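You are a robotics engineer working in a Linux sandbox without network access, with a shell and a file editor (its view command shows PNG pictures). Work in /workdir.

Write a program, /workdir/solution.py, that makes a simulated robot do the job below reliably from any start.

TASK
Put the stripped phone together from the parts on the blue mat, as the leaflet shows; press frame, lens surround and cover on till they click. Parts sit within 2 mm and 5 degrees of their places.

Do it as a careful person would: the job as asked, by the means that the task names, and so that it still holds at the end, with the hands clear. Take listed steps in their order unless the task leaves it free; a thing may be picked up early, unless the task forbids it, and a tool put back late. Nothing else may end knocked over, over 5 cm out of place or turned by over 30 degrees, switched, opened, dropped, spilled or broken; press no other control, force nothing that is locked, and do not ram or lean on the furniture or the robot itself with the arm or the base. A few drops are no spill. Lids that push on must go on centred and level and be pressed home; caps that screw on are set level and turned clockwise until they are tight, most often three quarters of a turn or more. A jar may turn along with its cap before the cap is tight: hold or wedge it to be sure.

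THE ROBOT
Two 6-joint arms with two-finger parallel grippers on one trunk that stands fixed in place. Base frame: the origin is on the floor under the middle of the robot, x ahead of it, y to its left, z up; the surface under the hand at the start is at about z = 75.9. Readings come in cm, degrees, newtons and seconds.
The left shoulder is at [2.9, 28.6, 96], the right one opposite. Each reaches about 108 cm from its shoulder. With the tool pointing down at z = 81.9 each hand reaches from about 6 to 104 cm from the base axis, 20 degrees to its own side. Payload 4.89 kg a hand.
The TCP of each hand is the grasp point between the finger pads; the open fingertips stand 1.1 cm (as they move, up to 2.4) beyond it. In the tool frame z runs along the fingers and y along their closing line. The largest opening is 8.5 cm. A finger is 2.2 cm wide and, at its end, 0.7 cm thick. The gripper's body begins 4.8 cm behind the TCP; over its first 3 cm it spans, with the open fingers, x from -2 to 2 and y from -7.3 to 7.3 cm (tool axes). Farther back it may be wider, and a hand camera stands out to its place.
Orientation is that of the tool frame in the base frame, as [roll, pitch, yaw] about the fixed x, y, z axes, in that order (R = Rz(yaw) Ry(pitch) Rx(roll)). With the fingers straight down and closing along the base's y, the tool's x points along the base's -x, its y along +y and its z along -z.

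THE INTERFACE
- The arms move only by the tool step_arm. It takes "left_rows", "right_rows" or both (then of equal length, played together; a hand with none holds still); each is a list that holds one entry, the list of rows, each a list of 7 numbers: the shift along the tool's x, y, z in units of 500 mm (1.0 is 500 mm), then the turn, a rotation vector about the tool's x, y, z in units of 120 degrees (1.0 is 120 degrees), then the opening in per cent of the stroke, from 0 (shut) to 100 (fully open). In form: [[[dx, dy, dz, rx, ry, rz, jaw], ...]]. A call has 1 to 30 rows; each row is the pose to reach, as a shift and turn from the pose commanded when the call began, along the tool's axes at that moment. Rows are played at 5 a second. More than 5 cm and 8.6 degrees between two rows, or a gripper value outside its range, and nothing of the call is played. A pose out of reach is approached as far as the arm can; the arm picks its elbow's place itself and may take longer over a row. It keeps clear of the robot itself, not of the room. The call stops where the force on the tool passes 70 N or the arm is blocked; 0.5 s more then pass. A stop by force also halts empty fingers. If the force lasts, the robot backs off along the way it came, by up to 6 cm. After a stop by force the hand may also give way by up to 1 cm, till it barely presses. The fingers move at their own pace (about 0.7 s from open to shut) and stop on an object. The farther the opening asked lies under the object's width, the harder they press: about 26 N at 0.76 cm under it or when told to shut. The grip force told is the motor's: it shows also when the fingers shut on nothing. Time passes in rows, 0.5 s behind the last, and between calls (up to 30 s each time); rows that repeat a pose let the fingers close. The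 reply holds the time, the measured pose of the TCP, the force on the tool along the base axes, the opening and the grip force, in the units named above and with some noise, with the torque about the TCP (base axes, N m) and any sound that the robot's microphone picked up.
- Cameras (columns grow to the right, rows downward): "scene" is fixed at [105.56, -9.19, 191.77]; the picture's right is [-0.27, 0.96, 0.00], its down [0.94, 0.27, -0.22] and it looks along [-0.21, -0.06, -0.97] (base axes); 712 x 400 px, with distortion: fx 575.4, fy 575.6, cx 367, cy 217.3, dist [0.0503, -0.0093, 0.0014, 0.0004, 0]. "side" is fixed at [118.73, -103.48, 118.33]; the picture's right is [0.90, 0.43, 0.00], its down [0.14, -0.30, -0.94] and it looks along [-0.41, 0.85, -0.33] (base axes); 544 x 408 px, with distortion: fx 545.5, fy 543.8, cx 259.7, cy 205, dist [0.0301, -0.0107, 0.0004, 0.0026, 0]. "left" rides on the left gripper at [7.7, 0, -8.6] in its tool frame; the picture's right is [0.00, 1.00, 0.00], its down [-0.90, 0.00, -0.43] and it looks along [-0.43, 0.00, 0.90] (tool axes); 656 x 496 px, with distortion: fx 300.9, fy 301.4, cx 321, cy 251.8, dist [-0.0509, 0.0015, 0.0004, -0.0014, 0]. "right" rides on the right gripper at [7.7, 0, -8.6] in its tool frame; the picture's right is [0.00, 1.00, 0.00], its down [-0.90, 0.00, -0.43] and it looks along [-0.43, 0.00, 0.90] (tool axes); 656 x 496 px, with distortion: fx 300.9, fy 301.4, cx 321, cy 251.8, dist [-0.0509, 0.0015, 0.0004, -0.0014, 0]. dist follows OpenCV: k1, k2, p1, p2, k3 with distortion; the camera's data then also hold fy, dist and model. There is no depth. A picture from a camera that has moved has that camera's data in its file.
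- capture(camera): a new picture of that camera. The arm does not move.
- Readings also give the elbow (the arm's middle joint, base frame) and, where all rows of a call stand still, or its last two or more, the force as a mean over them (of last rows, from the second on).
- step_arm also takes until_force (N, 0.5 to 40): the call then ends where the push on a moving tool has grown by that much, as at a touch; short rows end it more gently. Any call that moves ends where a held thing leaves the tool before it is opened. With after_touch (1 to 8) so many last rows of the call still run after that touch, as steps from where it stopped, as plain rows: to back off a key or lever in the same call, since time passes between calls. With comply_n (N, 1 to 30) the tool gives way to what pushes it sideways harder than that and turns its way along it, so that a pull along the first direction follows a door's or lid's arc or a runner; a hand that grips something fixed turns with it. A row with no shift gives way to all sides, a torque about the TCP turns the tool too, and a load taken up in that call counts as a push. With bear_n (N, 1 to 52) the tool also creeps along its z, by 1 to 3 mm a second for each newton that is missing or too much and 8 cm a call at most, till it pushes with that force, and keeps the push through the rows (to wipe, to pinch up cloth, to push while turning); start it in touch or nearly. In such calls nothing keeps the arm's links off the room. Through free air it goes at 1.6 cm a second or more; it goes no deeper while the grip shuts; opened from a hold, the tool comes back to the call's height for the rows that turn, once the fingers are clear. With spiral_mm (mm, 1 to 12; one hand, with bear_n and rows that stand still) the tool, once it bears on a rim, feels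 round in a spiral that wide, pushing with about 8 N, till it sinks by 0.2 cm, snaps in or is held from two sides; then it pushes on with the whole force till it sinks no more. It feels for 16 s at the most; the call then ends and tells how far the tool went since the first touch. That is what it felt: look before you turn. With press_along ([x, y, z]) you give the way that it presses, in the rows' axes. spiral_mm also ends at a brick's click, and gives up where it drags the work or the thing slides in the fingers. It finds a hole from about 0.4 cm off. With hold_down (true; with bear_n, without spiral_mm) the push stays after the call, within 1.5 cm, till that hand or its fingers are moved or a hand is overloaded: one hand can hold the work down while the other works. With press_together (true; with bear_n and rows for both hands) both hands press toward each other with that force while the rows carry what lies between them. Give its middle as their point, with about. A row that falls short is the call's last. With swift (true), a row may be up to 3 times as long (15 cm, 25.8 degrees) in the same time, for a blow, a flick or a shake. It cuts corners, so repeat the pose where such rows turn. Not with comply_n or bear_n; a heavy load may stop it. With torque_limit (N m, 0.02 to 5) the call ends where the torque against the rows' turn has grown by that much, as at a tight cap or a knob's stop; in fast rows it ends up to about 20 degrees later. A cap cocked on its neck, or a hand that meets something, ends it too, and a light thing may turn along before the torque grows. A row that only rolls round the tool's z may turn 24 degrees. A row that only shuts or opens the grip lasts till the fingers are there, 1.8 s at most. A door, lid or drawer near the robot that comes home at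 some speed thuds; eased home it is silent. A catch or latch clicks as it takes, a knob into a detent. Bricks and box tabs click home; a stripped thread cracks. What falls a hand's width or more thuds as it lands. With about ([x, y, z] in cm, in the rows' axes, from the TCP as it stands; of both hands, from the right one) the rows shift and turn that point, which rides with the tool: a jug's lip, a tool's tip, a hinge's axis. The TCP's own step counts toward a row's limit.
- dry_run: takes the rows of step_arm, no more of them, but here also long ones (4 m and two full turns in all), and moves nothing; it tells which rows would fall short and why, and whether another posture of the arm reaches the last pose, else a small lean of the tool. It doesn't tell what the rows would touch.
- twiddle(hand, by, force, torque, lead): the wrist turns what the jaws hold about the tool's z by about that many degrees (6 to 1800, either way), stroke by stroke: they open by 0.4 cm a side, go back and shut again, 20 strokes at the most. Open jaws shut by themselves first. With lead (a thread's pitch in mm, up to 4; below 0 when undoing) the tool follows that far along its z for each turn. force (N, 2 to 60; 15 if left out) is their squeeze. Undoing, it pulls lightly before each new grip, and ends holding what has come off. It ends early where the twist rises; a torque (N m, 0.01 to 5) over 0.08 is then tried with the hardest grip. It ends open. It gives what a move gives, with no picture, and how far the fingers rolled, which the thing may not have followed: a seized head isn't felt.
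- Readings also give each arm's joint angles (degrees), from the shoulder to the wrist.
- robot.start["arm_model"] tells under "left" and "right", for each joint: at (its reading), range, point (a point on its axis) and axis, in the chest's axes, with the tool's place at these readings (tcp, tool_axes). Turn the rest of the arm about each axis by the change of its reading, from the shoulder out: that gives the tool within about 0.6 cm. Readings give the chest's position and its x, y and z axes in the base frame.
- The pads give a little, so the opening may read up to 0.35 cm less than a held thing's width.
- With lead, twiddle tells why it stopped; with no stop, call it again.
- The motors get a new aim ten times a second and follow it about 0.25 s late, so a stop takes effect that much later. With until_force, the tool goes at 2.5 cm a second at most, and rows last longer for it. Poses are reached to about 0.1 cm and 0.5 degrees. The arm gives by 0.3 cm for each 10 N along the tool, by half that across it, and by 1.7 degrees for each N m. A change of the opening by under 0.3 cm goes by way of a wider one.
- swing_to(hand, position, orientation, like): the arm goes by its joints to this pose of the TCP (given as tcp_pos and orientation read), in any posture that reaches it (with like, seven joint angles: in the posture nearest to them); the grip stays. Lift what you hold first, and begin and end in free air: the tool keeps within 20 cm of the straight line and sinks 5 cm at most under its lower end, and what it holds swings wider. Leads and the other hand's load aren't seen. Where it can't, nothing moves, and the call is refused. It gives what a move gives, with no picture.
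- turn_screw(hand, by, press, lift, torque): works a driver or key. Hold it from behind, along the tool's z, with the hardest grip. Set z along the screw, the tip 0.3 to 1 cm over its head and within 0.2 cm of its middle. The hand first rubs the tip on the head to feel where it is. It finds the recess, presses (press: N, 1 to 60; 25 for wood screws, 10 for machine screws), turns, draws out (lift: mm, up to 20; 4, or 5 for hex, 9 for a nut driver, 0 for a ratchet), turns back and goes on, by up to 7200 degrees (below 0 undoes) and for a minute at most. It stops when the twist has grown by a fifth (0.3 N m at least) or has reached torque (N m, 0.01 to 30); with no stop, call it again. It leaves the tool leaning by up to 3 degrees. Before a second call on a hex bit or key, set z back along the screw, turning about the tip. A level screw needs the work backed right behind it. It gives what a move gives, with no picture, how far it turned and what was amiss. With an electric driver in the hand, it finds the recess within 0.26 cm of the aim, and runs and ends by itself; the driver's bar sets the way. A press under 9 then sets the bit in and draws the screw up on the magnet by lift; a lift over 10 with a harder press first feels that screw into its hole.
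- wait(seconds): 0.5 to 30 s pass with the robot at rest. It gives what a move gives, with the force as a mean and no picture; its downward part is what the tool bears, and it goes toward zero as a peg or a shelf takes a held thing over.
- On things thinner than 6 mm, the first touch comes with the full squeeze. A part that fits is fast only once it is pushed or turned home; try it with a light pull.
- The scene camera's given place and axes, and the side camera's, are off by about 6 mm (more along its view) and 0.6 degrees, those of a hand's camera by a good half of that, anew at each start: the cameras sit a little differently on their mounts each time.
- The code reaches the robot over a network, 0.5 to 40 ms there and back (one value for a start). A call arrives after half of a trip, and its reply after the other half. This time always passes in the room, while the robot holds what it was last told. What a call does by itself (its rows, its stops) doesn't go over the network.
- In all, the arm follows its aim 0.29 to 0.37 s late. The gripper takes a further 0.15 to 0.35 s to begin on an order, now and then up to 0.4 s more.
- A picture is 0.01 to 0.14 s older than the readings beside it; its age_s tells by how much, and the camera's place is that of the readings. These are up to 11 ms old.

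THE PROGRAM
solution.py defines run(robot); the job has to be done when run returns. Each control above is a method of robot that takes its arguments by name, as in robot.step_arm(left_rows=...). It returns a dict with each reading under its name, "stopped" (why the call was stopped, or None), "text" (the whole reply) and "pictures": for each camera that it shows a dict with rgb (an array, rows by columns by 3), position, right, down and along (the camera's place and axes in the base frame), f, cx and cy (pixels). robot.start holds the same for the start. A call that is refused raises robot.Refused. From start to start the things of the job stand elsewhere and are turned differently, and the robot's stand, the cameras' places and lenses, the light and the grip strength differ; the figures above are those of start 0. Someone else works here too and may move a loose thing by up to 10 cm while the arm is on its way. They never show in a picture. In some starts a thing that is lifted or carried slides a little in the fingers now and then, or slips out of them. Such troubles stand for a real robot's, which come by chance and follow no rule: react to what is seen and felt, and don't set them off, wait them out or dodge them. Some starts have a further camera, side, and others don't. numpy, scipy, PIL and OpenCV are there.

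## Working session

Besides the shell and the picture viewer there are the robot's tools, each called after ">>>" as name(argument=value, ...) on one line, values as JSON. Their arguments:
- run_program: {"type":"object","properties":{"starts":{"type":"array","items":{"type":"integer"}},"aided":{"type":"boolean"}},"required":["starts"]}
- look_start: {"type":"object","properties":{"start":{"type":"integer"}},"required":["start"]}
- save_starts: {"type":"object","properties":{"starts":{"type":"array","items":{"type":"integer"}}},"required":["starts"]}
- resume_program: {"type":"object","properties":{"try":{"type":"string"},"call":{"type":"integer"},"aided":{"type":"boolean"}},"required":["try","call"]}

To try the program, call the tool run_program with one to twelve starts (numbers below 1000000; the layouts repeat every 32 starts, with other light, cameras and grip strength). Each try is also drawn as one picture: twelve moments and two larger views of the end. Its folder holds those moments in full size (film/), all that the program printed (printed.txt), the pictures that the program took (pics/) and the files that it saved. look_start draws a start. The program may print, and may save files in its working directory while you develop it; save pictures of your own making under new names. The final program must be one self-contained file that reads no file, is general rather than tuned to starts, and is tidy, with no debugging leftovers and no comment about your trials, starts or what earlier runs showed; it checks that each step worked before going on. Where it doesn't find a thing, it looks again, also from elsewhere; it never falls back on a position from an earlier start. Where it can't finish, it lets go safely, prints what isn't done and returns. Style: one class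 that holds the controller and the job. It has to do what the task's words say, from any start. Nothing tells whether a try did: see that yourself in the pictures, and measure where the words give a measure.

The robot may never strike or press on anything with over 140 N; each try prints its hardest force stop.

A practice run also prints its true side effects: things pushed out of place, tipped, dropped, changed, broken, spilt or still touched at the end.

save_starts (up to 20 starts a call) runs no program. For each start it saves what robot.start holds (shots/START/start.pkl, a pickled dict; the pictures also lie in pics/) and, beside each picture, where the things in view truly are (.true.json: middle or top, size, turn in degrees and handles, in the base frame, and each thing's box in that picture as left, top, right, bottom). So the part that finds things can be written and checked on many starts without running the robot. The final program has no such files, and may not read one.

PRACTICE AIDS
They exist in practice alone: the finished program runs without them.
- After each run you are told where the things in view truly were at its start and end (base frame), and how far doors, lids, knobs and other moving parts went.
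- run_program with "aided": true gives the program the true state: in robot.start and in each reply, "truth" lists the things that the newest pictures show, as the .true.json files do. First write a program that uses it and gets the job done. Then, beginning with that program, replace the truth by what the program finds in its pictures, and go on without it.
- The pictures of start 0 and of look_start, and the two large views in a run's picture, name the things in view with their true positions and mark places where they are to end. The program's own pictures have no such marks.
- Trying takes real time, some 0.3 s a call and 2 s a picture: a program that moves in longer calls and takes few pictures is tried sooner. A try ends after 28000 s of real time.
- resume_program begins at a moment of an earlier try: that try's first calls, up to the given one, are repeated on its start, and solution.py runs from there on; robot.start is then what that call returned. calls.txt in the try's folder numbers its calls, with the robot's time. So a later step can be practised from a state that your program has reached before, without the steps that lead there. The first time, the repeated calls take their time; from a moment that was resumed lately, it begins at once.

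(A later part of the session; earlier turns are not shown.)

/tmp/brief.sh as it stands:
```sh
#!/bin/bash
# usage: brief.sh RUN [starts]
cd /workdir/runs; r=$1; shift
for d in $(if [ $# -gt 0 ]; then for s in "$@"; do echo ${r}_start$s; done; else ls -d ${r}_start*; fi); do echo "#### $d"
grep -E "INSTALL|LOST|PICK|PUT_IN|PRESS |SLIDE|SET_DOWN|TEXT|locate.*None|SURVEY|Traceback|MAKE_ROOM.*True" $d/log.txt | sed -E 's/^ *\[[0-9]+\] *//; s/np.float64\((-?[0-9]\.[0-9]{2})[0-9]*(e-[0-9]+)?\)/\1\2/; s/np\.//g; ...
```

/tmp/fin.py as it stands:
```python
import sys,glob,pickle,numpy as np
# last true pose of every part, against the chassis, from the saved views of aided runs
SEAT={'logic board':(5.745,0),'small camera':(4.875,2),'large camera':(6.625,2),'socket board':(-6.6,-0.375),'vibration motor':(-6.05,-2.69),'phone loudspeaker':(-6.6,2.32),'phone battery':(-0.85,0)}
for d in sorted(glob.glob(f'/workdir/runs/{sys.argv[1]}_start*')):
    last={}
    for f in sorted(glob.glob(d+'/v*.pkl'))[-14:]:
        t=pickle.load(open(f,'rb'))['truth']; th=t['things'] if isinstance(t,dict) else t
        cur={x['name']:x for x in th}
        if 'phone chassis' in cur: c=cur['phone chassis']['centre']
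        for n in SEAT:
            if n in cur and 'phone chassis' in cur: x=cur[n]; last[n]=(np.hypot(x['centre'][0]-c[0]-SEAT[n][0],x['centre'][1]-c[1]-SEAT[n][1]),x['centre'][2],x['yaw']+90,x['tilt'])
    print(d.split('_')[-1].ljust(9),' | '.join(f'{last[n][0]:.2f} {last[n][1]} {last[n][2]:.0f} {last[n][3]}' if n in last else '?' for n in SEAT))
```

>>> run_program(starts=[77,78,79,80,81,82,84,85,86,87,89,90], aided=true)

```text
start 77: the program ran to its end; ended at 711 s after 413 calls; force stops 0; side effects: none; picture: runs/028_start77/film.png
truly, at the start (base frame, cm): logic board middle [85.6, 11.0, 77.5], turned -90.0 degrees; large camera middle [86.3, 3.2, 77.5], turned -90.0 degrees; small camera middle [86.3, -1.8, 77.5], turned -90.0 degrees; socket board middle [80.3, 3.2, 77.5], turned -90.0 degrees; phone loudspeaker middle [80.3, -2.3, 77.5], turned -90.0 degrees; vibration motor middle [73.3, -2.3, 77.5], turned -90.0 degrees; phone battery middle [75.3, 11.5, 77.5], turned -90.0 degrees; inner frame middle [77.8, 36.8, 77.6], turned -90.0 degrees; lens surround middle [73.3, 3.2, 77.5], turned -90.0 degrees; teal phone cover middle [79.6, 48.3, 77.4], turned -90.0 degrees; phone rebuild leaflet middle [69.9, -31.2, 89.2], turned -106.0 degrees; phone chassis middle [77.8, 24.0, 78.2], turned -90.0 degrees; blue repair mat middle [77.8, 24.0, 77.1], turned -90.0 degrees
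truly, at the end (base frame, cm): logic board middle [83.5, 23.9, 78.3], turned -90.0 degrees; large camera middle [84.3, 25.9, 78.4], turned -90.0 degrees; small camera middle [82.6, 26.0, 78.4], turned -91.0 degrees; socket board middle [71.3, 23.5, 78.3], turned -90.0 degrees; phone loudspeaker middle [71.2, 26.3, 78.3], turned -90.0 degrees; vibration motor middle [71.8, 21.2, 78.3], turned -90.0 degrees; phone battery middle [77.0, 23.9, 78.3], turned -90.0 degrees; inner frame middle [77.8, 23.9, 78.4], turned -90.0 degrees; lens surround middle [83.6, 25.9, 78.8], turned -90.0 degrees; teal phone cover middle [77.8, 23.9, 78.8], turned -90.0 degrees; phone chassis middle [77.8, 23.9, 78.2], turned -90.0 degrees; blue repair mat middle [77.8, 24.0, 77.1], turned -90.0 degrees; phone rebuild leaflet middle [69.9, -31.2, 89.2], turned -106.0 degrees; screw tray middle [97.5, 40.0, 76.6], turned -86.0 degrees; solder reel middle [102.2, 30.0, 77.1], turned -90.0 degrees; jar lid middle [97.0, 57.5, 82.1], turned -90.0 degrees
truly, parts that move: glue remover switch slides from 0 (shut) to 6 (open) mm: 0 at the start, 0 to 0 on the way, 0 at the end; screwdriver swivel turns from 0 (shut) to 360 (open) degrees: 0 at the start, 0 to 0 on the way, 0 at the end; glue remover rod turns from 0 (shut) to 360 (open) degrees: 0 at the start, 0 to 0 on the way, 0 at the end
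The phone is put together.
calls 413 clock 711.0 catches 3 real 1291s

start 78: the program ran to its end; ended at 1994 s after 1063 calls; force stops 0; side effects: none; picture: runs/028_start78/film.png
truly, at the start (base frame, cm): logic board middle [90.6, 1.0, 77.5], turned -90.0 degrees; large camera middle [91.3, -6.8, 77.5], turned -90.0 degrees; small camera middle [91.3, -11.8, 77.5], turned -90.0 degrees; socket board middle [85.3, -6.8, 77.5], turned -90.0 degrees; phone loudspeaker middle [85.3, -12.3, 77.5], turned -90.0 degrees; vibration motor middle [78.3, -12.3, 77.5], turned -90.0 degrees; phone battery middle [80.3, 1.5, 77.5], turned -90.0 degrees; inner frame middle [82.8, 26.8, 77.6], turned -90.0 degrees; lens surround middle [78.3, -6.8, 77.5], turned -90.0 degrees; teal phone cover middle [84.6, 38.3, 77.4], turned -90.0 degrees; phone chassis middle [82.8, 14.0, 78.2], turned -90.0 degrees; blue repair mat middle [82.8, 14.0, 77.1], turned -90.0 degrees; phone rebuild leaflet middle [75.6, -45.4, 89.2], turned -103.0 degrees
truly, at the end (base frame, cm): logic board middle [88.6, 14.0, 78.3], turned -90.0 degrees; large camera middle [89.4, 16.0, 78.4], turned -90.0 degrees; small camera middle [87.7, 16.0, 78.4], turned -90.0 degrees; socket board middle [76.2, 13.6, 78.3], turned -90.0 degrees; phone loudspeaker middle [76.2, 16.3, 78.3], turned -89.0 degrees; vibration motor middle [76.7, 11.3, 78.3], turned -90.0 degrees; phone battery middle [82.0, 14.0, 78.3], turned -90.0 degrees; inner frame middle [82.8, 14.0, 78.4], turned -90.0 degrees; lens surround middle [88.5, 16.0, 78.8], turned -89.0 degrees; teal phone cover middle [82.8, 14.0, 78.8], turned -90.0 degrees; phone chassis middle [82.8, 14.0, 78.2], turned -90.0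 degrees; blue repair mat middle [82.8, 14.0, 77.1], turned -90.0 degrees; screw tray middle [102.5, 30.0, 76.6], turned -86.0 degrees; phone rebuild leaflet middle [75.6, -45.4, 89.2], turned -103.0 degrees; solder reel middle [107.2, 20.0, 77.1], turned -90.0 degrees; jar lid middle [102.0, 47.5, 82.1], turned -90.0 degrees
truly, parts that move: glue remover switch slides from 0 (shut) to 6 (open) mm: 0 at the start, 0 to 0 on the way, 0 at the end; screwdriver swivel turns from 0 (shut) to 360 (open) degrees: 0 at the start, 0 to 0 on the way, 0 at the end; glue remover rod turns from 0 (shut) to 360 (open) degrees: 0 at the start, 0 to 0 on the way, 0 at the end
The phone is put together.
calls 1063 clock 1994.0 catches 3 real 3056s

start 79: the program ran to its end; ended at 907 s after 505 calls; force stops 0; side effects: none; picture: runs/028_start79/film.png
truly, at the start (base frame, cm): logic board middle [85.6, -4.0, 77.5], turned -90.0 degrees; large camera middle [86.3, -11.8, 77.5], turned -90.0 degrees; small camera middle [86.3, -16.8, 77.5], turned -90.0 degrees; socket board middle [80.3, -11.8, 77.5], turned -90.0 degrees; phone loudspeaker middle [80.3, -17.3, 77.5], turned -90.0 degrees; vibration motor middle [73.3, -17.3, 77.5], turned -90.0 degrees; phone battery middle [75.3, -3.5, 77.5], turned -90.0 degrees; inner frame middle [77.8, 21.8, 77.6], turned -90.0 degrees; lens surround middle [73.3, -11.8, 77.5], turned -90.0 degrees; teal phone cover middle [79.6, 33.3, 77.4], turned -90.0 degrees; phone rebuild leaflet middle [69.5, -46.7, 89.2], turned -106.0 degrees; phone chassis middle [77.8, 9.0, 78.2], turned -90.0 degrees; blue repair mat middle [77.8, 9.0, 77.1], turned -90.0 degrees
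truly, at the end (base frame, cm): logic board middle [83.5, 8.9, 78.3], turned -90.0 degrees; large camera middle [84.4, 11.0, 78.4], turned -89.0 degrees; small camera middle [82.6, 10.9, 78.4], turned -90.0 degrees; socket board middle [71.2, 8.5, 78.3], turned -90.0 degrees; phone loudspeaker middle [71.2, 11.2, 78.3], turned -90.0 degrees; vibration motor middle [71.7, 6.2, 78.3], turned -90.0 degrees; phone battery middle [77.0, 8.9, 78.3], turned -90.0 degrees; inner frame middle [77.8, 8.9, 78.4], turned -90.0 degrees; lens surround middle [83.5, 10.9, 78.8], turned -90.0 degrees; teal phone cover middle [77.8, 8.9, 78.8], turned -90.0 degrees; phone chassis middle [77.8, 8.9, 78.2], turned -90.0 degrees; blue repair mat middle [77.8, 9.0, 77.1], turned -90.0 degrees; phone rebuild leaflet middle [69.5, -46.7, 89.2], turned -106.0 degrees; screw tray middle [97.5, 25.0, 76.6], turned -86.0 degrees; solder reel middle [102.2, 15.0, 77.1], turned -90.0 degrees; jar lid middle [97.0, 42.5, 82.1], turned -90.0 degrees
truly, parts that move: glue remover switch slides from 0 (shut) to 6 (open) mm: 0 at the start, 0 to 0 on the way, 0 at the end; screwdriver swivel turns from 0 (shut) to 360 (open) degrees: 0 at the start, 0 to 0 on the way, 0 at the end; glue remover rod turns from 0 (shut) to 360 (open) degrees: 0 at the start, 0 to 0 on the way, 0 at the end
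The phone is put together.
calls 505 clock 907.4 catches 3 real 1546s

start 80: the program ran to its end; ended at 953 s after 519 calls; force stops 0; side effects: none; picture: runs/028_start80/film.png
truly, at the start (base frame, cm): logic board middle [90.6, 1.0, 77.5], turned -90.0 degrees; large camera middle [91.3, -6.8, 77.5], turned -90.0 degrees; small camera middle [91.3, -11.8, 77.5], turned -90.0 degrees; socket board middle [85.3, -6.8, 77.5], turned -90.0 degrees; phone loudspeaker middle [85.3, -12.3, 77.5], turned -90.0 degrees; vibration motor middle [78.3, -12.3, 77.5], turned -90.0 degrees; phone battery middle [80.3, 1.5, 77.5], turned -90.0 degrees; inner frame middle [82.8, 26.8, 77.6], turned -90.0 degrees; lens surround middle [78.3, -6.8, 77.5], turned -90.0 degrees; teal phone cover middle [84.6, 38.3, 77.4], turned -90.0 degrees; phone rebuild leaflet middle [75.1, -46.2, 89.2], turned -101.0 degrees; phone chassis middle [82.8, 14.0, 78.2], turned -90.0 degrees; blue repair mat middle [82.8, 14.0, 77.1], turned -90.0 degrees
truly, at the end (base frame, cm): logic board middle [88.5, 13.9, 78.3], turned -90.0 degrees; large camera middle [89.4, 15.9, 78.4], turned -90.0 degrees; small camera middle [87.7, 15.9, 78.4], turned -90.0 degrees; socket board middle [76.2, 13.5, 78.3], turned -90.0 degrees; phone loudspeaker middle [76.3, 16.2, 78.3], turned -90.0 degrees; vibration motor middle [76.7, 11.3, 78.3], turned -89.0 degrees; phone battery middle [82.0, 14.0, 78.3], turned -90.0 degrees; inner frame middle [82.8, 13.9, 78.4], turned -90.0 degrees; lens surround middle [88.6, 15.9, 78.8], turned -90.0 degrees; teal phone cover middle [82.8, 13.9, 78.8], turned -90.0 degrees; phone chassis middle [82.8, 13.9, 78.2], turned -90.0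 degrees; blue repair mat middle [82.8, 14.0, 77.1], turned -90.0 degrees; phone rebuild leaflet middle [75.1, -46.2, 89.2], turned -101.0 degrees; screw tray middle [102.5, 30.0, 76.6], turned -86.0 degrees; solder reel middle [107.2, 20.0, 77.1], turned -90.0 degrees; jar lid middle [102.0, 47.5, 82.1], turned -90.0 degrees
truly, parts that move: glue remover switch slides from 0 (shut) to 6 (open) mm: 0 at the start, 0 to 0 on the way, 0 at the end; screwdriver swivel turns from 0 (shut) to 360 (open) degrees: 0 at the start, 0 to 0 on the way, 0 at the end; glue remover rod turns from 0 (shut) to 360 (open) degrees: 0 at the start, 0 to 0 on the way, 0 at the end
The phone is put together.
calls 519 clock 952.7 catches 3 real 1681s

start 81: the program ran to its end; ended at 831 s after 458 calls; force stops 0; side effects: none; picture: runs/028_start81/film.png
truly, at the start (base frame, cm): logic board middle [90.6, 11.0, 77.5], turned -90.0 degrees; large camera middle [91.3, 3.2, 77.5], turned -90.0 degrees; small camera middle [91.3, -1.8, 77.5], turned -90.0 degrees; socket board middle [85.3, 3.2, 77.5], turned -90.0 degrees; phone loudspeaker middle [85.3, -2.3, 77.5], turned -90.0 degrees; vibration motor middle [78.3, -2.3, 77.5], turned -90.0 degrees; phone battery middle [80.3, 11.5, 77.5], turned -90.0 degrees; inner frame middle [82.8, 36.8, 77.6], turned -90.0 degrees; lens surround middle [78.3, 3.2, 77.5], turned -90.0 degrees; teal phone cover middle [84.6, 48.3, 77.4], turned -90.0 degrees; phone rebuild leaflet middle [76.3, -36.2, 89.2], turned -100.0 degrees; phone chassis middle [82.8, 24.0, 78.2], turned -90.0 degrees; blue repair mat middle [82.8, 24.0, 77.1], turned -90.0 degrees
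truly, at the end (base frame, cm): logic board middle [88.6, 24.0, 78.3], turned -89.0 degrees; large camera middle [89.4, 26.0, 78.4], turned -89.0 degrees; small camera middle [87.7, 26.0, 78.4], turned -90.0 degrees; socket board middle [76.3, 23.5, 78.3], turned -90.0 degrees; phone loudspeaker middle [76.2, 26.3, 78.3], turned -89.0 degrees; vibration motor middle [76.8, 21.3, 78.3], turned -89.0 degrees; phone battery middle [82.0, 24.0, 78.3], turned -90.0 degrees; inner frame middle [82.8, 23.9, 78.4], turned -90.0 degrees; lens surround middle [88.6, 25.9, 78.8], turned -90.0 degrees; teal phone cover middle [82.8, 23.9, 78.8], turned -90.0 degrees; phone chassis middle [82.8, 23.9, 78.2], turned -90.0 degrees; blue repair mat middle [82.8, 24.0, 77.1], turned -90.0 degrees; phone rebuild leaflet middle [76.3, -36.2, 89.2], turned -100.0 degrees; screw tray middle [102.5, 40.0, 76.6], turned -86.0 degrees; solder reel middle [107.2, 30.0, 77.1], turned -90.0 degrees; jar lid middle [102.0, 57.5, 82.1], turned -90.0 degrees
truly, parts that move: glue remover switch slides from 0 (shut) to 6 (open) mm: 0 at the start, 0 to 0 on the way, 0 at the end; screwdriver swivel turns from 0 (shut) to 360 (open) degrees: 0 at the start, 0 to 0 on the way, 0 at the end; glue remover rod turns from 0 (shut) to 360 (open) degrees: 0 at the start, 0 to 0 on the way, 0 at the end
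The phone is put together.
calls 458 clock 831.0 catches 3 real 1488s

start 82: the program ran to its end; ended at 803 s after 445 calls; force stops 0; side effects: none; picture: runs/028_start82/film.png
truly, at the start (base frame, cm): logic board middle [90.6, 11.0, 77.5], turned -90.0 degrees; large camera middle [91.3, 3.2, 77.5], turned -90.0 degrees; small camera middle [91.3, -1.8, 77.5], turned -90.0 degrees; socket board middle [85.3, 3.2, 77.5], turned -90.0 degrees; phone loudspeaker middle [85.3, -2.3, 77.5], turned -90.0 degrees; vibration motor middle [78.3, -2.3, 77.5], turned -90.0 degrees; phone battery middle [80.3, 11.5, 77.5], turned -90.0 degrees; inner frame middle [82.8, 36.8, 77.6], turned -90.0 degrees; lens surround middle [78.3, 3.2, 77.5], turned -90.0 degrees; teal phone cover middle [84.6, 48.3, 77.4], turned -90.0 degrees; phone rebuild leaflet middle [75.9, -31.8, 89.2], turned -101.0 degrees; phone chassis middle [82.8, 24.0, 78.2], turned -90.0 degrees; blue repair mat middle [82.8, 24.0, 77.1], turned -90.0 degrees
truly, at the end (base frame, cm): logic board middle [88.6, 23.9, 78.3], turned -90.0 degrees; large camera middle [89.4, 26.0, 78.4], turned -90.0 degrees; socket board middle [76.3, 23.6, 78.3], turned -90.0 degrees; phone loudspeaker middle [76.3, 26.2, 78.3], turned -91.0 degrees; vibration motor middle [76.8, 21.3, 78.3], turned -90.0 degrees; phone battery middle [82.0, 23.9, 78.3], turned -90.0 degrees; inner frame middle [82.8, 24.0, 78.4], turned -90.0 degrees; lens surround middle [88.6, 25.9, 78.8], turned -90.0 degrees; teal phone cover middle [82.8, 24.0, 78.8], turned -90.0 degrees; phone chassis middle [82.8, 24.0, 78.2], turned -90.0 degrees; blue repair mat middle [82.8, 24.0, 77.1], turned -90.0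 degrees; phone rebuild leaflet middle [75.9, -31.8, 89.2], turned -101.0 degrees; screw tray middle [102.5, 40.0, 76.6], turned -86.0 degrees; solder reel middle [107.2, 30.0, 77.1], turned -90.0 degrees; jar lid middle [102.0, 57.5, 82.1], turned -90.0 degrees
truly, parts that move: glue remover switch slides from 0 (shut) to 6 (open) mm: 0 at the start, 0 to 0 on the way, 0 at the end; screwdriver swivel turns from 0 (shut) to 360 (open) degrees: 0 at the start, 0 to 0 on the way, 0 at the end; glue remover rod turns from 0 (shut) to 360 (open) degrees: 0 at the start, 0 to 0 on the way, 0 at the end
The phone is put together.
calls 445 clock 803.1 catches 3 real 1365s

start 84: the program ran to its end; ended at 953 s after 538 calls; force stops 0; side effects: none; picture: runs/028_start84/film.png
truly, at the start (base frame, cm): logic board middle [90.6, -4.0, 77.5], turned -90.0 degrees; large camera middle [91.3, -11.8, 77.5], turned -90.0 degrees; small camera middle [91.3, -16.8, 77.5], turned -90.0 degrees; socket board middle [85.3, -11.8, 77.5], turned -90.0 degrees; phone loudspeaker middle [85.3, -17.3, 77.5], turned -90.0 degrees; vibration motor middle [78.3, -17.3, 77.5], turned -90.0 degrees; phone battery middle [80.3, -3.5, 77.5], turned -90.0 degrees; inner frame middle [82.8, 21.8, 77.6], turned -90.0 degrees; lens surround middle [78.3, -11.8, 77.5], turned -90.0 degrees; teal phone cover middle [84.6, 33.3, 77.4], turned -90.0 degrees; phone rebuild leaflet middle [77.0, -51.8, 89.2], turned -98.0 degrees; electric glue remover middle [98.3, -27.2, 77.2], turned -38.0 degrees
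truly, at the end (base frame, cm): logic board middle [88.6, 8.9, 78.3], turned -90.0 degrees; large camera middle [89.4, 10.9, 78.4], turned -90.0 degrees; small camera middle [87.7, 10.9, 78.4], turned -90.0 degrees; socket board middle [76.3, 8.5, 78.3], turned -90.0 degrees; phone loudspeaker middle [76.2, 11.2, 78.3], turned -90.0 degrees; vibration motor middle [76.8, 6.3, 78.3], turned -90.0 degrees; phone battery middle [82.0, 9.0, 78.3], turned -90.0 degrees; inner frame middle [82.9, 8.9, 78.4], turned -90.0 degrees; lens surround middle [88.6, 10.9, 78.8], turned -90.0 degrees; teal phone cover middle [82.9, 8.9, 78.8], turned -90.0 degrees; phone chassis middle [82.9, 8.9, 78.2], turned -90.0 degrees; blue repair mat middle [82.8, 9.0, 77.1], turned -90.0 degrees; phone rebuild leaflet middle [77.0, -51.8, 89.2], turned -98.0 degrees; screw tray middle [102.5, 25.0, 76.6], turned -86.0 degrees; solder reel middle [107.2, 15.0, 77.1], turned -90.0 degrees; electric glue remover middle [98.3, -27.2, 77.2], turned -38.0 degrees
truly, parts that move: glue remover switch slides from 0 (shut) to 6 (open) mm: 0 at the start, 0 to 0 on the way, 0 at the end; screwdriver swivel turns from 0 (shut) to 360 (open) degrees: 0 at the start, 0 to 0 on the way, 0 at the end; glue remover rod turns from 0 (shut) to 360 (open) degrees: 0 at the start, 0 to 0 on the way, 0 at the end
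The phone is put together.
calls 538 clock 952.7 catches 3 real 1628s

start 85: the program ran to its end; ended at 713 s after 411 calls; force stops 0; side effects: none; picture: runs/028_start85/film.png
truly, at the start (base frame, cm): logic board middle [85.6, 6.0, 77.5], turned -90.0 degrees; large camera middle [86.3, -1.8, 77.5], turned -90.0 degrees; small camera middle [86.3, -6.8, 77.5], turned -90.0 degrees; socket board middle [80.3, -1.8, 77.5], turned -90.0 degrees; phone loudspeaker middle [80.3, -7.3, 77.5], turned -90.0 degrees; vibration motor middle [73.3, -7.3, 77.5], turned -90.0 degrees; phone battery middle [75.3, 6.5, 77.5], turned -90.0 degrees; inner frame middle [77.8, 31.8, 77.6], turned -90.0 degrees; lens surround middle [73.3, -1.8, 77.5], turned -90.0 degrees; teal phone cover middle [79.6, 43.3, 77.4], turned -90.0 degrees; phone rebuild leaflet middle [69.8, -37.1, 89.2], turned -105.0 degrees; phone chassis middle [77.8, 19.0, 78.2], turned -90.0 degrees; blue repair mat middle [77.8, 19.0, 77.1], turned -90.0 degrees; electric glue remover middle [93.3, -17.2, 77.2], turned -38.0 degrees; opened phone middle [96.1, -30.2, 76.6], turned -9.0 degrees; charging plug middle [94.6, -39.9, 76.7], turned -9.0 degrees
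truly, at the end (base frame, cm): logic board middle [83.5, 18.9, 78.3], turned -90.0 degrees; large camera middle [84.4, 20.9, 78.4], turned -90.0 degrees; small camera middle [82.7, 20.9, 78.4], turned -90.0 degrees; socket board middle [71.3, 18.6, 78.3], turned -90.0 degrees; phone loudspeaker middle [71.2, 21.3, 78.3], turned -90.0 degrees; vibration motor middle [71.7, 16.2, 78.3], turned -90.0 degrees; phone battery middle [77.0, 19.0, 78.3], turned -90.0 degrees; inner frame middle [77.8, 18.9, 78.4], turned -90.0 degrees; lens surround middle [83.6, 20.9, 78.8], turned -89.0 degrees; teal phone cover middle [77.8, 18.9, 78.8], turned -90.0 degrees; phone rebuild leaflet middle [69.8, -37.1, 89.2], turned -105.0 degrees; phone chassis middle [77.8, 18.9, 78.2], turned -90.0 degrees; blue repair mat middle [77.8, 19.0, 77.1], turned -90.0 degrees; electric glue remover middle [93.3, -17.2, 77.2], turned -38.0 degrees; screw tray middle [97.5, 35.0, 76.6], turned -86.0 degrees; opened phone middle [96.1, -30.2, 76.6], turned -9.0 degrees
truly, parts that move: glue remover switch slides from 0 (shut) to 6 (open) mm: 0 at the start, 0 to 0 on the way, 0 at the end; screwdriver swivel turns from 0 (shut) to 360 (open) degrees: 0 at the start, 0 to 0 on the way, 0 at the end; glue remover rod turns from 0 (shut) to 360 (open) degrees: 0 at the start, 0 to 0 on the way, 0 at the end
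The phone is put together.
calls 411 clock 712.8 catches 3 real 1298s

start 86: the program ran to its end; ended at 1012 s after 555 calls; force stops 0; side effects: none; picture: runs/028_start86/film.png
truly, at the start (base frame, cm): logic board middle [90.6, -4.0, 77.5], turned -90.0 degrees; large camera middle [91.3, -11.8, 77.5], turned -90.0 degrees; small camera middle [91.3, -16.8, 77.5], turned -90.0 degrees; socket board middle [85.3, -11.8, 77.5], turned -90.0 degrees; phone loudspeaker middle [85.3, -17.3, 77.5], turned -90.0 degrees; vibration motor middle [78.3, -17.3, 77.5], turned -90.0 degrees; phone battery middle [80.3, -3.5, 77.5], turned -90.0 degrees; inner frame middle [82.8, 21.8, 77.6], turned -90.0 degrees; lens surround middle [78.3, -11.8, 77.5], turned -90.0 degrees; teal phone cover middle [84.6, 33.3, 77.4], turned -90.0 degrees; phone rebuild leaflet middle [74.6, -48.8, 89.2], turned -105.0 degrees
truly, at the end (base frame, cm): logic board middle [88.5, 8.9, 78.3], turned -90.0 degrees; large camera middle [89.4, 10.9, 78.4], turned -90.0 degrees; small camera middle [87.6, 10.9, 78.4], turned -90.0 degrees; socket board middle [76.3, 8.6, 78.3], turned -90.0 degrees; phone loudspeaker middle [76.2, 11.2, 78.3], turned -90.0 degrees; vibration motor middle [76.7, 6.2, 78.3], turned -90.0 degrees; phone battery middle [82.0, 9.0, 78.3], turned -90.0 degrees; inner frame middle [82.8, 8.9, 78.4], turned -90.0 degrees; lens surround middle [88.6, 10.9, 78.8], turned -90.0 degrees; teal phone cover middle [82.8, 8.9, 78.8], turned -90.0 degrees; phone chassis middle [82.8, 8.9, 78.2], turned -90.0 degrees; blue repair mat middle [82.8, 9.0, 77.1], turned -90.0 degrees; screw tray middle [102.5, 25.0, 76.6], turned -86.0 degrees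; solder reel middle [107.2, 15.0, 77.1], turned -90.0 degrees; phone rebuild leaflet middle [74.6, -48.8, 89.2], turned -105.0 degrees; jar lid middle [102.0, 42.5, 82.1], turned -90.0 degrees
truly, parts that move: glue remover switch slides from 0 (shut) to 6 (open) mm: 0 at the start, 0 to 0 on the way, 0 at the end; screwdriver swivel turns from 0 (shut) to 360 (open) degrees: 0 at the start, 0 to 0 on the way, 0 at the end; glue remover rod turns from 0 (shut) to 360 (open) degrees: 0 at the start, 0 to 0 on the way, 0 at the end
The phone is put together.
calls 555 clock 1012.3 catches 3 real 1828s

start 87: the program ran to its end; ended at 800 s after 439 calls; force stops 0; side effects: none; picture: runs/028_start87/film.png
truly, at the start (base frame, cm): logic board middle [85.6, 6.0, 77.5], turned -90.0 degrees; large camera middle [86.3, -1.8, 77.5], turned -90.0 degrees; small camera middle [86.3, -6.8, 77.5], turned -90.0 degrees; socket board middle [80.3, -1.8, 77.5], turned -90.0 degrees; phone loudspeaker middle [80.3, -7.3, 77.5], turned -90.0 degrees; vibration motor middle [73.3, -7.3, 77.5], turned -90.0 degrees; phone battery middle [75.3, 6.5, 77.5], turned -90.0 degrees; inner frame middle [77.8, 31.8, 77.6], turned -90.0 degrees; lens surround middle [73.3, -1.8, 77.5], turned -90.0 degrees; teal phone cover middle [79.6, 43.3, 77.4], turned -90.0 degrees; phone rebuild leaflet middle [69.8, -36.5, 89.2], turned -103.0 degrees; phone chassis middle [77.8, 19.0, 78.2], turned -90.0 degrees; blue repair mat middle [77.8, 19.0, 77.1], turned -90.0 degrees
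truly, at the end (base frame, cm): logic board middle [83.5, 18.9, 78.3], turned -90.0 degrees; socket board middle [71.2, 18.5, 78.3], turned -90.0 degrees; phone loudspeaker middle [71.2, 21.2, 78.3], turned -90.0 degrees; phone battery middle [76.9, 19.0, 78.3], turned -90.0 degrees; inner frame middle [77.8, 19.0, 78.4], turned -90.0 degrees; lens surround middle [83.5, 21.0, 78.8], turned -89.0 degrees; teal phone cover middle [77.8, 19.0, 78.8], turned -90.0 degrees; phone chassis middle [77.8, 19.0, 78.2], turned -90.0 degrees; blue repair mat middle [77.8, 19.0, 77.1], turned -90.0 degrees; phone rebuild leaflet middle [69.8, -36.5, 89.2], turned -103.0 degrees; screw tray middle [97.5, 35.0, 76.6], turned -86.0 degrees; solder reel middle [102.2, 25.0, 77.1], turned -90.0 degrees; jar lid middle [97.0, 52.5, 82.1], turned -90.0 degrees
truly, parts that move: glue remover switch slides from 0 (shut) to 6 (open) mm: 0 at the start, 0 to 0 on the way, 0 at the end; screwdriver swivel turns from 0 (shut) to 360 (open) degrees: 0 at the start, 0 to 0 on the way, 0 at the end; glue remover rod turns from 0 (shut) to 360 (open) degrees: 0 at the start, 0 to 0 on the way, 0 at the end
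The phone is put together.
calls 439 clock 800.3 catches 3 real 1484s

start 89: the program ran to its end; ended at 1143 s after 645 calls; force stops 0; side effects: none; picture: runs/028_start89/film.png
truly, at the start (base frame, cm): logic board middle [90.6, -9.0, 77.5], turned -90.0 degrees; large camera middle [91.3, -16.8, 77.5], turned -90.0 degrees; small camera middle [91.3, -21.8, 77.5], turned -90.0 degrees; socket board middle [85.3, -16.8, 77.5], turned -90.0 degrees; phone loudspeaker middle [85.3, -22.3, 77.5], turned -90.0 degrees; vibration motor middle [78.3, -22.3, 77.5], turned -90.0 degrees; phone battery middle [80.3, -8.5, 77.5], turned -90.0 degrees; inner frame middle [82.8, 16.8, 77.6], turned -90.0 degrees; lens surround middle [78.3, -16.8, 77.5], turned -90.0 degrees; teal phone cover middle [84.6, 28.3, 77.4], turned -90.0 degrees; phone rebuild leaflet middle [75.8, -52.2, 89.2], turned -100.0 degrees; phone chassis middle [82.8, 4.0, 78.2], turned -90.0 degrees
truly, at the end (base frame, cm): logic board middle [88.6, 3.9, 78.3], turned -90.0 degrees; large camera middle [89.4, 5.8, 78.4], turned -90.0 degrees; small camera middle [87.7, 5.9, 78.4], turned -90.0 degrees; socket board middle [76.2, 3.5, 78.3], turned -90.0 degrees; phone loudspeaker middle [76.3, 6.2, 78.3], turned -90.0 degrees; vibration motor middle [76.8, 1.2, 78.3], turned -90.0 degrees; phone battery middle [82.0, 3.9, 78.3], turned -90.0 degrees; inner frame middle [82.8, 3.9, 78.4], turned -90.0 degrees; lens surround middle [88.6, 5.9, 78.8], turned -90.0 degrees; teal phone cover middle [82.8, 3.9, 78.8], turned -90.0 degrees; phone chassis middle [82.8, 3.9, 78.2], turned -90.0 degrees; blue repair mat middle [82.8, 4.0, 77.1], turned -90.0 degrees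; phone rebuild leaflet middle [75.8, -52.2, 89.2], turned -100.0 degrees; screw tray middle [102.5, 20.0, 76.6], turned -86.0 degrees; solder reel middle [107.2, 10.0, 77.1], turned -90.0 degrees; jar lid middle [102.0, 37.5, 82.1], turned -90.0 degrees
truly, parts that move: glue remover switch slides from 0 (shut) to 6 (open) mm: 0 at the start, 0 to 0 on the way, 0 at the end; screwdriver swivel turns from 0 (shut) to 360 (open) degrees: 0 at the start, 0 to 0 on the way, 0 at the end; glue remover rod turns from 0 (shut) to 360 (open) degrees: 0 at the start, 0 to 0 on the way, 0 at the end
The phone is put together.
calls 645 clock 1142.6 catches 3 real 1935s

start 90: the program ran to its end; ended at 937 s after 499 calls; force stops 0; side effects: none; picture: runs/028_start90/film.png
truly, at the start (base frame, cm): logic board middle [85.6, 6.0, 77.5], turned -90.0 degrees; large camera middle [86.3, -1.8, 77.5], turned -90.0 degrees; small camera middle [86.3, -6.8, 77.5], turned -90.0 degrees; socket board middle [80.3, -1.8, 77.5], turned -90.0 degrees; phone loudspeaker middle [80.3, -7.3, 77.5], turned -90.0 degrees; vibration motor middle [73.3, -7.3, 77.5], turned -90.0 degrees; phone battery middle [75.3, 6.5, 77.5], turned -90.0 degrees; inner frame middle [77.8, 31.8, 77.6], turned -90.0 degrees; lens surround middle [73.3, -1.8, 77.5], turned -90.0 degrees; teal phone cover middle [79.6, 43.3, 77.4], turned -90.0 degrees; phone rebuild leaflet middle [68.9, -40.7, 89.2], turned -104.0 degrees; phone chassis middle [77.8, 19.0, 78.2], turned -90.0 degrees; blue repair mat middle [77.8, 19.0, 77.1], turned -90.0 degrees
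truly, at the end (base frame, cm): logic board middle [83.6, 19.0, 78.3], turned -90.0 degrees; large camera middle [84.4, 21.1, 78.4], turned -90.0 degrees; small camera middle [82.7, 21.0, 78.4], turned -90.0 degrees; socket board middle [71.2, 18.7, 78.3], turned -90.0 degrees; phone loudspeaker middle [71.3, 21.4, 78.3], turned -90.0 degrees; vibration motor middle [71.8, 16.3, 78.3], turned -91.0 degrees; phone battery middle [76.9, 19.0, 78.3], turned -90.0 degrees; inner frame middle [77.8, 19.0, 78.4], turned -90.0 degrees; lens surround middle [83.5, 21.0, 78.8], turned -90.0 degrees; teal phone cover middle [77.8, 19.0, 78.8], turned -90.0 degrees; phone chassis middle [77.8, 19.0, 78.2], turned -90.0 degrees; blue repair mat middle [77.8, 19.0, 77.1], turned -90.0 degrees; phone rebuild leaflet middle [68.9, -40.7, 89.2], turned -104.0 degrees; screw tray middle [97.5, 35.0, 76.6], turned -86.0 degrees; solder reel middle [102.2, 25.0, 77.1], turned -90.0 degrees; jar lid middle [97.0, 52.5, 82.1], turned -90.0 degrees
truly, parts that move: glue remover switch slides from 0 (shut) to 6 (open) mm: 0 at the start, 0 to 0 on the way, 0 at the end; screwdriver swivel turns from 0 (shut) to 360 (open) degrees: 0 at the start, 0 to 0 on the way, 0 at the end; glue remover rod turns from 0 (shut) to 360 (open) degrees: 0 at the start, 0 to 0 on the way, 0 at the end
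The phone is put together.
calls 499 clock 937.4 catches 3 real 1636s
```

```bash
cd /workdir; python3 /tmp/fin.py 028 | awk '{print}' | cut -c1-125 | grep -E "start(78|82|87)"; /tmp/brief.sh 028
```

```text
start78   0.05 78.3 0 0 | 0.03 78.4 0 0 | 0.02 78.4 0 0 | 0.03 78.3 0 0 | 0.05 78.3 0 0 | 0.02 78.3 1 0 | 0.05 78.3 0 0
start82   0.11 78.3 0 0 | 0.03 78.4 0 0 | 0.02 78.4 0 0 | 0.10 78.3 0 0 | 0.05 78.3 0 0 | 0.02 78.3 -1 0 | 0.11 78.3 0 0
start87   0.11 78.3 0 0 | 0.08 78.4 0 0 | 0.10 78.4 0 0 | 0.12 78.3 0 0 | 0.05 78.3 1 0 | 0.02 78.3 0 0 | 0.05 78.3 0 0
#### 028_start77
survey |49: P I 0.02 |135: P I 0.03 |193: P I 0.02 |255: P I 0.03 |330: P I 0.04 |387: P I 0.02 |458: P I 0.02 |508: P snap I 0.01 |566: P I snap 0.03 |631: P I snap 0.01 

#### 028_start78
survey |52: P i D P I 0.02 |211: P i D P I 0.00 |313: P i D P I 0.03 |431: P i D P I 0.01 |545: P I 0.01 |614: P i D P I 0.01 |723: P <left> LOST(-0.771,-0.083) i SHOVE [-1.11 -3.6 ] p-FAIL SHOVE [-1.115 -3.357] SHOVE [-1.09  -3.283] SHOVE [-1.083 -6.22 ] <left> LOST(-1.184,-5.844) p-FAIL SHOVE [ 0.217 -5.936] P I -0.00 0.03 -0.00 0.02 -0.00 0.07 0.01 0.00 |1233: P I snap -0.01 |1288: P I snap 0.00 |1346: P <left> LOST(0.432,6.391) i SHOVE [0.614 9.874] SHOVE [3.423 9.239] p-FAIL p-FAIL p-FAIL survey p-FAIL p-FAIL SHOVE [-6.202  8.379] p-FAIL survey SHOVE [-0.318 10.35 ] P I snap 0.01 

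#### 028_start79
survey |51: P I -0.05 |139: P i D P I -0.01 |244: P i D P I -0.04 |363: P I -0.05 |451: P I -0.01 |515: P i D P I -0.02 |627: P I -0.01 |690: P snap I -0.06 |758: P I snap -0.01 |830: P I snap -0.03 

#### 028_start80
TEXT None head pan, tilt: [10.4, 40.6] TEXT None head pan, tilt: [10.4, 40.6] TEXT None head pan, tilt: [10.4, 40.6] TEXT None head pan, tilt: [10.4, 40.6] TEXT None head pan, tilt: [10.4, 40.6] TEXT None head pan, tilt: [10.4, 40.6] TEXT None head pan, tilt: [10.4, 40.6] TEXT None head pan, tilt: [10.4, 40.6] TEXT None head pan, tilt: [10.4, 40.6] TEXT None head pan, tilt: [10.4, 40.6] TEXT None head pan, tilt: [10.4, 40.6] TEXT None head pan, tilt: [10.4, 40.6] TEXT None head pan, tilt: [10.4, 40.6] TEXT None head pan, tilt: [10.4, 40.6] TEXT None head pan, tilt: [10.4, 40.6] TEXT None head pan, tilt: [10.4, 40.6] TEXT None head pan, tilt: [10.4, 40.6] TEXT None head pan, tilt: [10.4, 40.6] TEXT None head pan, tilt: [10.4, 40.6] survey |52: TEXT None head pan, tilt: [10.4, 40.6] TEXT None head pan, tilt: [10.4, 40.6] TEXT None head pan, tilt: [10.4, 40.6] TEXT None head pan, tilt: [10.4, 40.6] TEXT None head pan, tilt: [10.4, 40.6] TEXT None head pan, tilt: [10.4, 40.6] TEXT None head pan, tilt: [10.4, 40.6] TEXT None head pan, tilt: [10.4, 40.6] TEXT None head pan, tilt: [10.4, 40.6] TEXT None head pan, tilt: [10.4, 40.6] TEXT None head pan, tilt: [10.4, 40.6] P i TEXT None head

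#### 028_start81
survey |52: P I -0.02 |142: P i D P I -0.03 |259: P i D P I -0.00 |385: P I -0.02 |452: P I -0.02 |520: P I -0.01 |594: P I -0.02 |649: P snap I -0.02 |710: P I snap -0.03 |765: P I snap -0.01 

#### 028_start82
TEXT None head pan, tilt: [15.5, 40.3] TEXT None head pan, tilt: [15.5, 40.3] TEXT None head pan, tilt: [15.5, 40.3] TEXT None head pan, tilt: [15.5, 40.3] TEXT None head pan, tilt: [15.5, 40.3] TEXT None head pan, tilt: [15.5, 40.3] TEXT None head pan, tilt: [15.5, 40.3] TEXT None head pan, tilt: [15.5, 40.3] TEXT None head pan, tilt: [15.5, 40.3] TEXT None head pan, tilt: [15.5, 40.3] TEXT None head pan, tilt: [15.5, 40.3] TEXT None head pan, tilt: [15.5, 40.3] TEXT None head pan, tilt: [15.5, 40.3] TEXT None head pan, tilt: [15.5, 40.3] TEXT None head pan, tilt: [15.5, 40.3] TEXT None head pan, tilt: [15.5, 40.3] TEXT None head pan, tilt: [15.5, 40.3] TEXT None head pan, tilt: [15.5, 40.3] TEXT None head pan, tilt: [15.5, 40.3] TEXT None head pan, tilt: [15.5, 40.3] TEXT None head pan, tilt: [15.5, 40.3] survey |54: TEXT None head pan, tilt: [15.5, 40.3] TEXT None head pan, tilt: [15.5, 40.3] TEXT None head pan, tilt: [15.5, 40.3] TEXT None head pan, tilt: [15.5, 40.3] TEXT None head pan, tilt: [15.5, 40.3] TEXT None head pan, tilt: [15.5, 40.3] TEXT None head pan, tilt: [15.5, 40.3] TEXT None head pan, tilt: [15.5, 40.3] TEXT None head pan, tilt: [15.5, 40.3] TEXT None head pan

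#### 028_start84
TEXT None head pan, tilt: [9.6, 42.3] TEXT None head pan, tilt: [9.6, 42.3] TEXT None head pan, tilt: [9.6, 42.3] TEXT None head pan, tilt: [9.6, 42.3] TEXT None head pan, tilt: [9.6, 42.3] TEXT None head pan, tilt: [9.6, 42.3] TEXT None head pan, tilt: [9.6, 42.3] TEXT None head pan, tilt: [9.6, 42.3] TEXT None head pan, tilt: [9.6, 42.3] TEXT None head pan, tilt: [9.6, 42.3] TEXT None head pan, tilt: [9.6, 42.3] TEXT None head pan, tilt: [9.6, 42.3] TEXT None head pan, tilt: [9.6, 42.3] TEXT None head pan, tilt: [9.6, 42.3] TEXT None head pan, tilt: [9.6, 42.3] TEXT None head pan, tilt: [9.6, 42.3] TEXT None head pan, tilt: [9.6, 42.3] TEXT None head pan, tilt: [9.6, 42.3] survey |49: TEXT None head pan, tilt: [9.6, 42.3] TEXT None head pan, tilt: [9.6, 42.3] TEXT None head pan, tilt: [9.6, 42.3] TEXT None head pan, tilt: [9.6, 42.3] TEXT None head pan, tilt: [9.6, 42.3] TEXT None head pan, tilt: [9.6, 42.3] TEXT None head pan, tilt: [9.6, 42.3] TEXT None head pan, tilt: [9.6, 42.3] TEXT None head pan, tilt: [9.6, 42.3] TEXT None head pan, tilt: [9.6, 42.3] TEXT None head pan, tilt: [9.6, 42.3] P i TEXT None head pan, tilt: [9.6, 42.3] TEXT None head pan, tilt: [9.6, 42.3] TEXT N

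#### 028_start85
survey |45: P I 0.02 |134: P i D P I -0.00 |243: P I 0.00 |300: P I -0.02 |375: P I 0.00 |434: P I 0.00 |498: P I -0.00 |550: P snap I -0.02 |605: P I snap 0.00 |654: P I snap -0.00 

#### 028_start86
survey |55: P i D P <left> LOST(5.725,-0.094) i S 0.02 |225: P i D P I 0.03 |334: P i D P I 0.03 |431: P i D P I 0.01 |555: P i D P I 0.04 |644: P i D P I 0.05 |754: P I -0.00 |808: P snap I 0.00 |868: P snap pop snap I 0.01 |933: P I snap 0.01 

#### 028_start87
survey |52: P I 0.00 |160: P i D P I -0.00 |269: P I 0.02 |343: P I -0.03 |439: P I 0.02 |496: P I 0.02 |555: P I -0.00 |612: P snap I -0.01 |671: P I snap 0.01 |739: P I snap 0.00 

#### 028_start89
survey |53: P i D P I 0.02 |194: P i D P I 0.02 |300: P i D P I 0.03 |410: P i D P I 0.03 |545: P i D P I 0.03 |671: P i D P I 0.01 |794: P I 0.03 |869: P I snap 0.02 |945: P i D P I snap 0.02 |1065: P I snap 0.03 

#### 028_start90
survey |48: P I -0.03 |127: P i D P I -0.03 |259: P I -0.00 |319: P I -0.01 |399: P I -0.03 |451: P I 0.01 |519: P I -0.04 |578: P snap I -0.04 |639: P I snap -0.01 |703: P <left> LOST(-0.144,0.338) i S 0.22! S 0.21! S 0.21! S 0.22! P I snap -0.05 
```

```bash
cd /workdir/runs; sed -i 's/if any(l.startswith/XX/; s/.right joints allow.))\]/"right joints allow", "head pan"))]/' ../dev/dbg.py; grep -c "head pan" ../dev/dbg.py; sed -i 's/^grep -E "INSTALL/grep -v "TEXT None head pan, tilt: [^|]*$" $d\/log.txt | grep -E "INSTALL/; s/MAKE_ROOM.\*True" \$d\/log.txt/MAKE_ROOM.*True"/' /tmp/brief.sh; /tmp/brief.sh 028 80 82 84; awk '/INSTALL battery/,/INSTALL inner/' 028_start78/log.txt | grep -E "TRUTH|locate|grasp|grip |MAKE_ROOM|LOST|PICK" | sed -E 's/ +/ /g; s/array//' | cut -c1-130 | head -50
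```

```text
1
#### 028_start80
survey |52: P i D P I 0.00 |200: P i D P I -0.02 |302: P i D P I 0.01 |416: P i D P I -0.01 |531: P I 0.00 |591: P i D P I 0.02 |698: P I -0.01 |750: P I TEXT None head pan, tilt: [10.4, 40.6] | heard: snap -0.00 |820: P I TEXT None head pan, tilt: [10.4, 40.6] | heard: snap -0.00 |878: P I TEXT None head pan, tilt: [10.4, 40.6] | heard: snap -0.01 

#### 028_start82
survey |54: P I -0.00 |137: P i D P I -0.02 |248: P i D P I 0.01 |356: P I -0.00 |429: P I -0.02 |492: P I -0.01 |552: P I -0.01 |610: P I TEXT None head pan, tilt: [15.5, 40.3] | heard: snap -0.00 |673: P I TEXT None head pan, tilt: [15.5, 40.3] | heard: snap 0.01 |731: P I 0.21! TEXT None head pan, tilt: [15.5, 40.3] | heard: snap S -0.01 

#### 028_start84
survey |49: P i D P I 0.02 |187: P i D P I 0.00 |298: P i D P I 0.00 |399: P i D P I -0.00 |514: P i D P I -0.00 |613: P i D P I -0.00 |715: P I -0.02 |767: P TEXT None head pan, tilt: [9.6, 42.3] | heard: snap I -0.00 |818: P TEXT None head pan, tilt: [9.6, 42.3] | heard: snap I -0.00 |868: P I TEXT None head pan, tilt: [9.6, 42.3] | heard: snap -0.00 

[380] TRUTH logic board ([88.6, 13.9, 78.3], -90.0, 0, [78.1, 78.5])
[380] TRUTH small camera ([87.8, 15.9, 78.4], -90.0, 0, [78.1, 78.6])
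[380] TRUTH socket board ([76.3, 13.5, 78.3], -90.0, 0, [78.1, 78.6])
[380] TRUTH phone loudspeaker ([76.3, 16.2, 78.3], -89.0, 0, [78.1, 78.6])
[380] TRUTH vibration motor ([76.8, 11.2, 78.3], -90.0, 0, [78.1, 78.5])
[380] TRUTH phone chassis ([82.9, 13.9, 78.2], -90.0, 0, [77.9, 78.4])
[386] locate battery -> [ -2.511 -12.511 -0.82 -0. 0. -0.134] [80.361 1.501 77.282]
[386] grasp (([ 0. , -0. , 1.892, 0. , 0. , 0. ]), 5.87, 0.0)
[393] grip 5.22 -> 5.88 g=18.6 F=[-0.05, -0.19, 0.07] tips=-0.846
[395] TRUTH phone battery ([80.3, 1.6, 78.5], -90.0, 0, [78.3, 78.7])
[395] PICK battery -> True
[396] !!! LOST battery [-0.771 -0.083 0. 0. 0. 0.149]
[399] TRUTH vibration motor ([76.8, 11.3, 78.3], -90.0, 0, [78.1, 78.5])
[399] TRUTH phone battery ([81.7, 8.9, 77.9], -90.0, 25, [76.5, 79.4])
[405] locate battery -> [-1.122 -4.992 -0.323 25.266 -0.113 0.296] [81.734 9.024 77.779]
[424] MAKE_ROOM battery -> True [-1.11 -3.6 ]
[427] TRUTH logic board ([88.6, 14.0, 78.3], -90.0, 0, [78.1, 78.5])
[427] TRUTH phone battery ([81.7, 9.1, 78.0], -90.0, 26, [76.5, 79.5])
[433] locate battery -> [-1.174 -4.332 0.22 20.817 1.704 -1.201] [81.679 9.684 78.322]
[433] grasp (([ 0. , 0. , 1.892, 0. , -0. , -0. ]), 5.87, 0.0)
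[439] grip 5.22 -> 5.28 g=0.1 F=[-0.16, -0.22, 0.16] tips=-0.046
[440] grip 5.88 -> 5.91 g=0.0 F=[0.1, 0.0, -0.15] tips=0.087
[441] PICK battery -> False
[444] TRUTH phone battery ([81.7, 9.2, 78.0], -90.0, 27, [76.5, 79.5])
[450] locate battery -> [-1.116 -4.757 -0.255 27.067 0.178 -0.024] [81.739 9.259 77.847]
[468] MAKE_ROOM battery -> True [-1.115 -3.357]
[471] TRUTH small camera ([87.8, 16.0, 78.4], -90.0, 0, [78.1, 78.6])
[471] TRUTH phone loudspeaker ([76.3, 16.3, 78.3], -89.0, 0, [78.1, 78.6])
[471] TRUTH phone chassis ([82.9, 14.0, 78.2], -90.0, 0, [77.9, 78.4])
[477] locate battery -> [-1.088 -4.683 -0.81 18.048 -0.699 0.084] [81.766 9.332 77.291]
[495] MAKE_ROOM battery -> True [-1.09 -3.283]
[498] TRUTH phone battery ([81.7, 9.1, 78.0], -90.0, 26, [76.5, 79.5])
[504] locate battery -> [-1.08 -4.82 -0.287 26.292 0.416 -0.113] [81.775 9.195 77.815]
[522] MAKE_ROOM battery -> True [-1.083 -6.22 ]
[525] TRUTH phone battery ([81.7, 8.1, 77.7], -90.0, 21, [76.5, 79.0])
[532] locate battery -> [-1.154 -5.851 -0.524 20.903 -0.007 -0.201] [81.703 8.164 77.578]
[532] grasp (([ 0. , 0.162, 1.524, -6.968, -0. , 0. ]), 5.87, 0.53)
[540] grip 5.52 -> 5.7 g=4.3 F=[-0.38, 1.43, 4.11] tips=-0.659
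[541] !!! LOST battery [-1.184 -5.844 -1.344 0. 0. -0.013]
[542] grip 6.14 -> 6.19 g=0.0 F=[0.15, 0.02, -0.13] tips=-0.245
[543] PICK battery -> False
[546] TRUTH small camera ([87.8, 15.9, 78.4], -90.0, 0, [78.1, 78.6])
[546] TRUTH phone loudspeaker ([76.3, 16.2, 78.3], -89.0, 0, [78.1, 78.6])
[546] TRUTH phone battery ([81.6, 8.0, 77.7], -90.0, 21, [76.5, 79.0])
[546] TRUTH phone chassis ([82.9, 13.9, 78.2], -90.0, 0, [77.9, 78.4])
[552] locate battery -> [-1.183 -5.94 -0.564 20.757 -0.117 0.16 ] [81.675 8.076 77.538]
[570] MAKE_ROOM battery -> True [ 0.217 -5.936]
[573] TRUTH small camera ([87.8, 16.0, 78.4], -90.0, 0, [78.1, 78.6])
[573] TRUTH phone loudspeaker ([76.3, 16.3, 78.3], -89.0, 0, [78.1, 78.6])
[573] TRUTH phone battery ([83.4, 7.7, 77.7], -92.0, 19, [76.5, 78.9])
```

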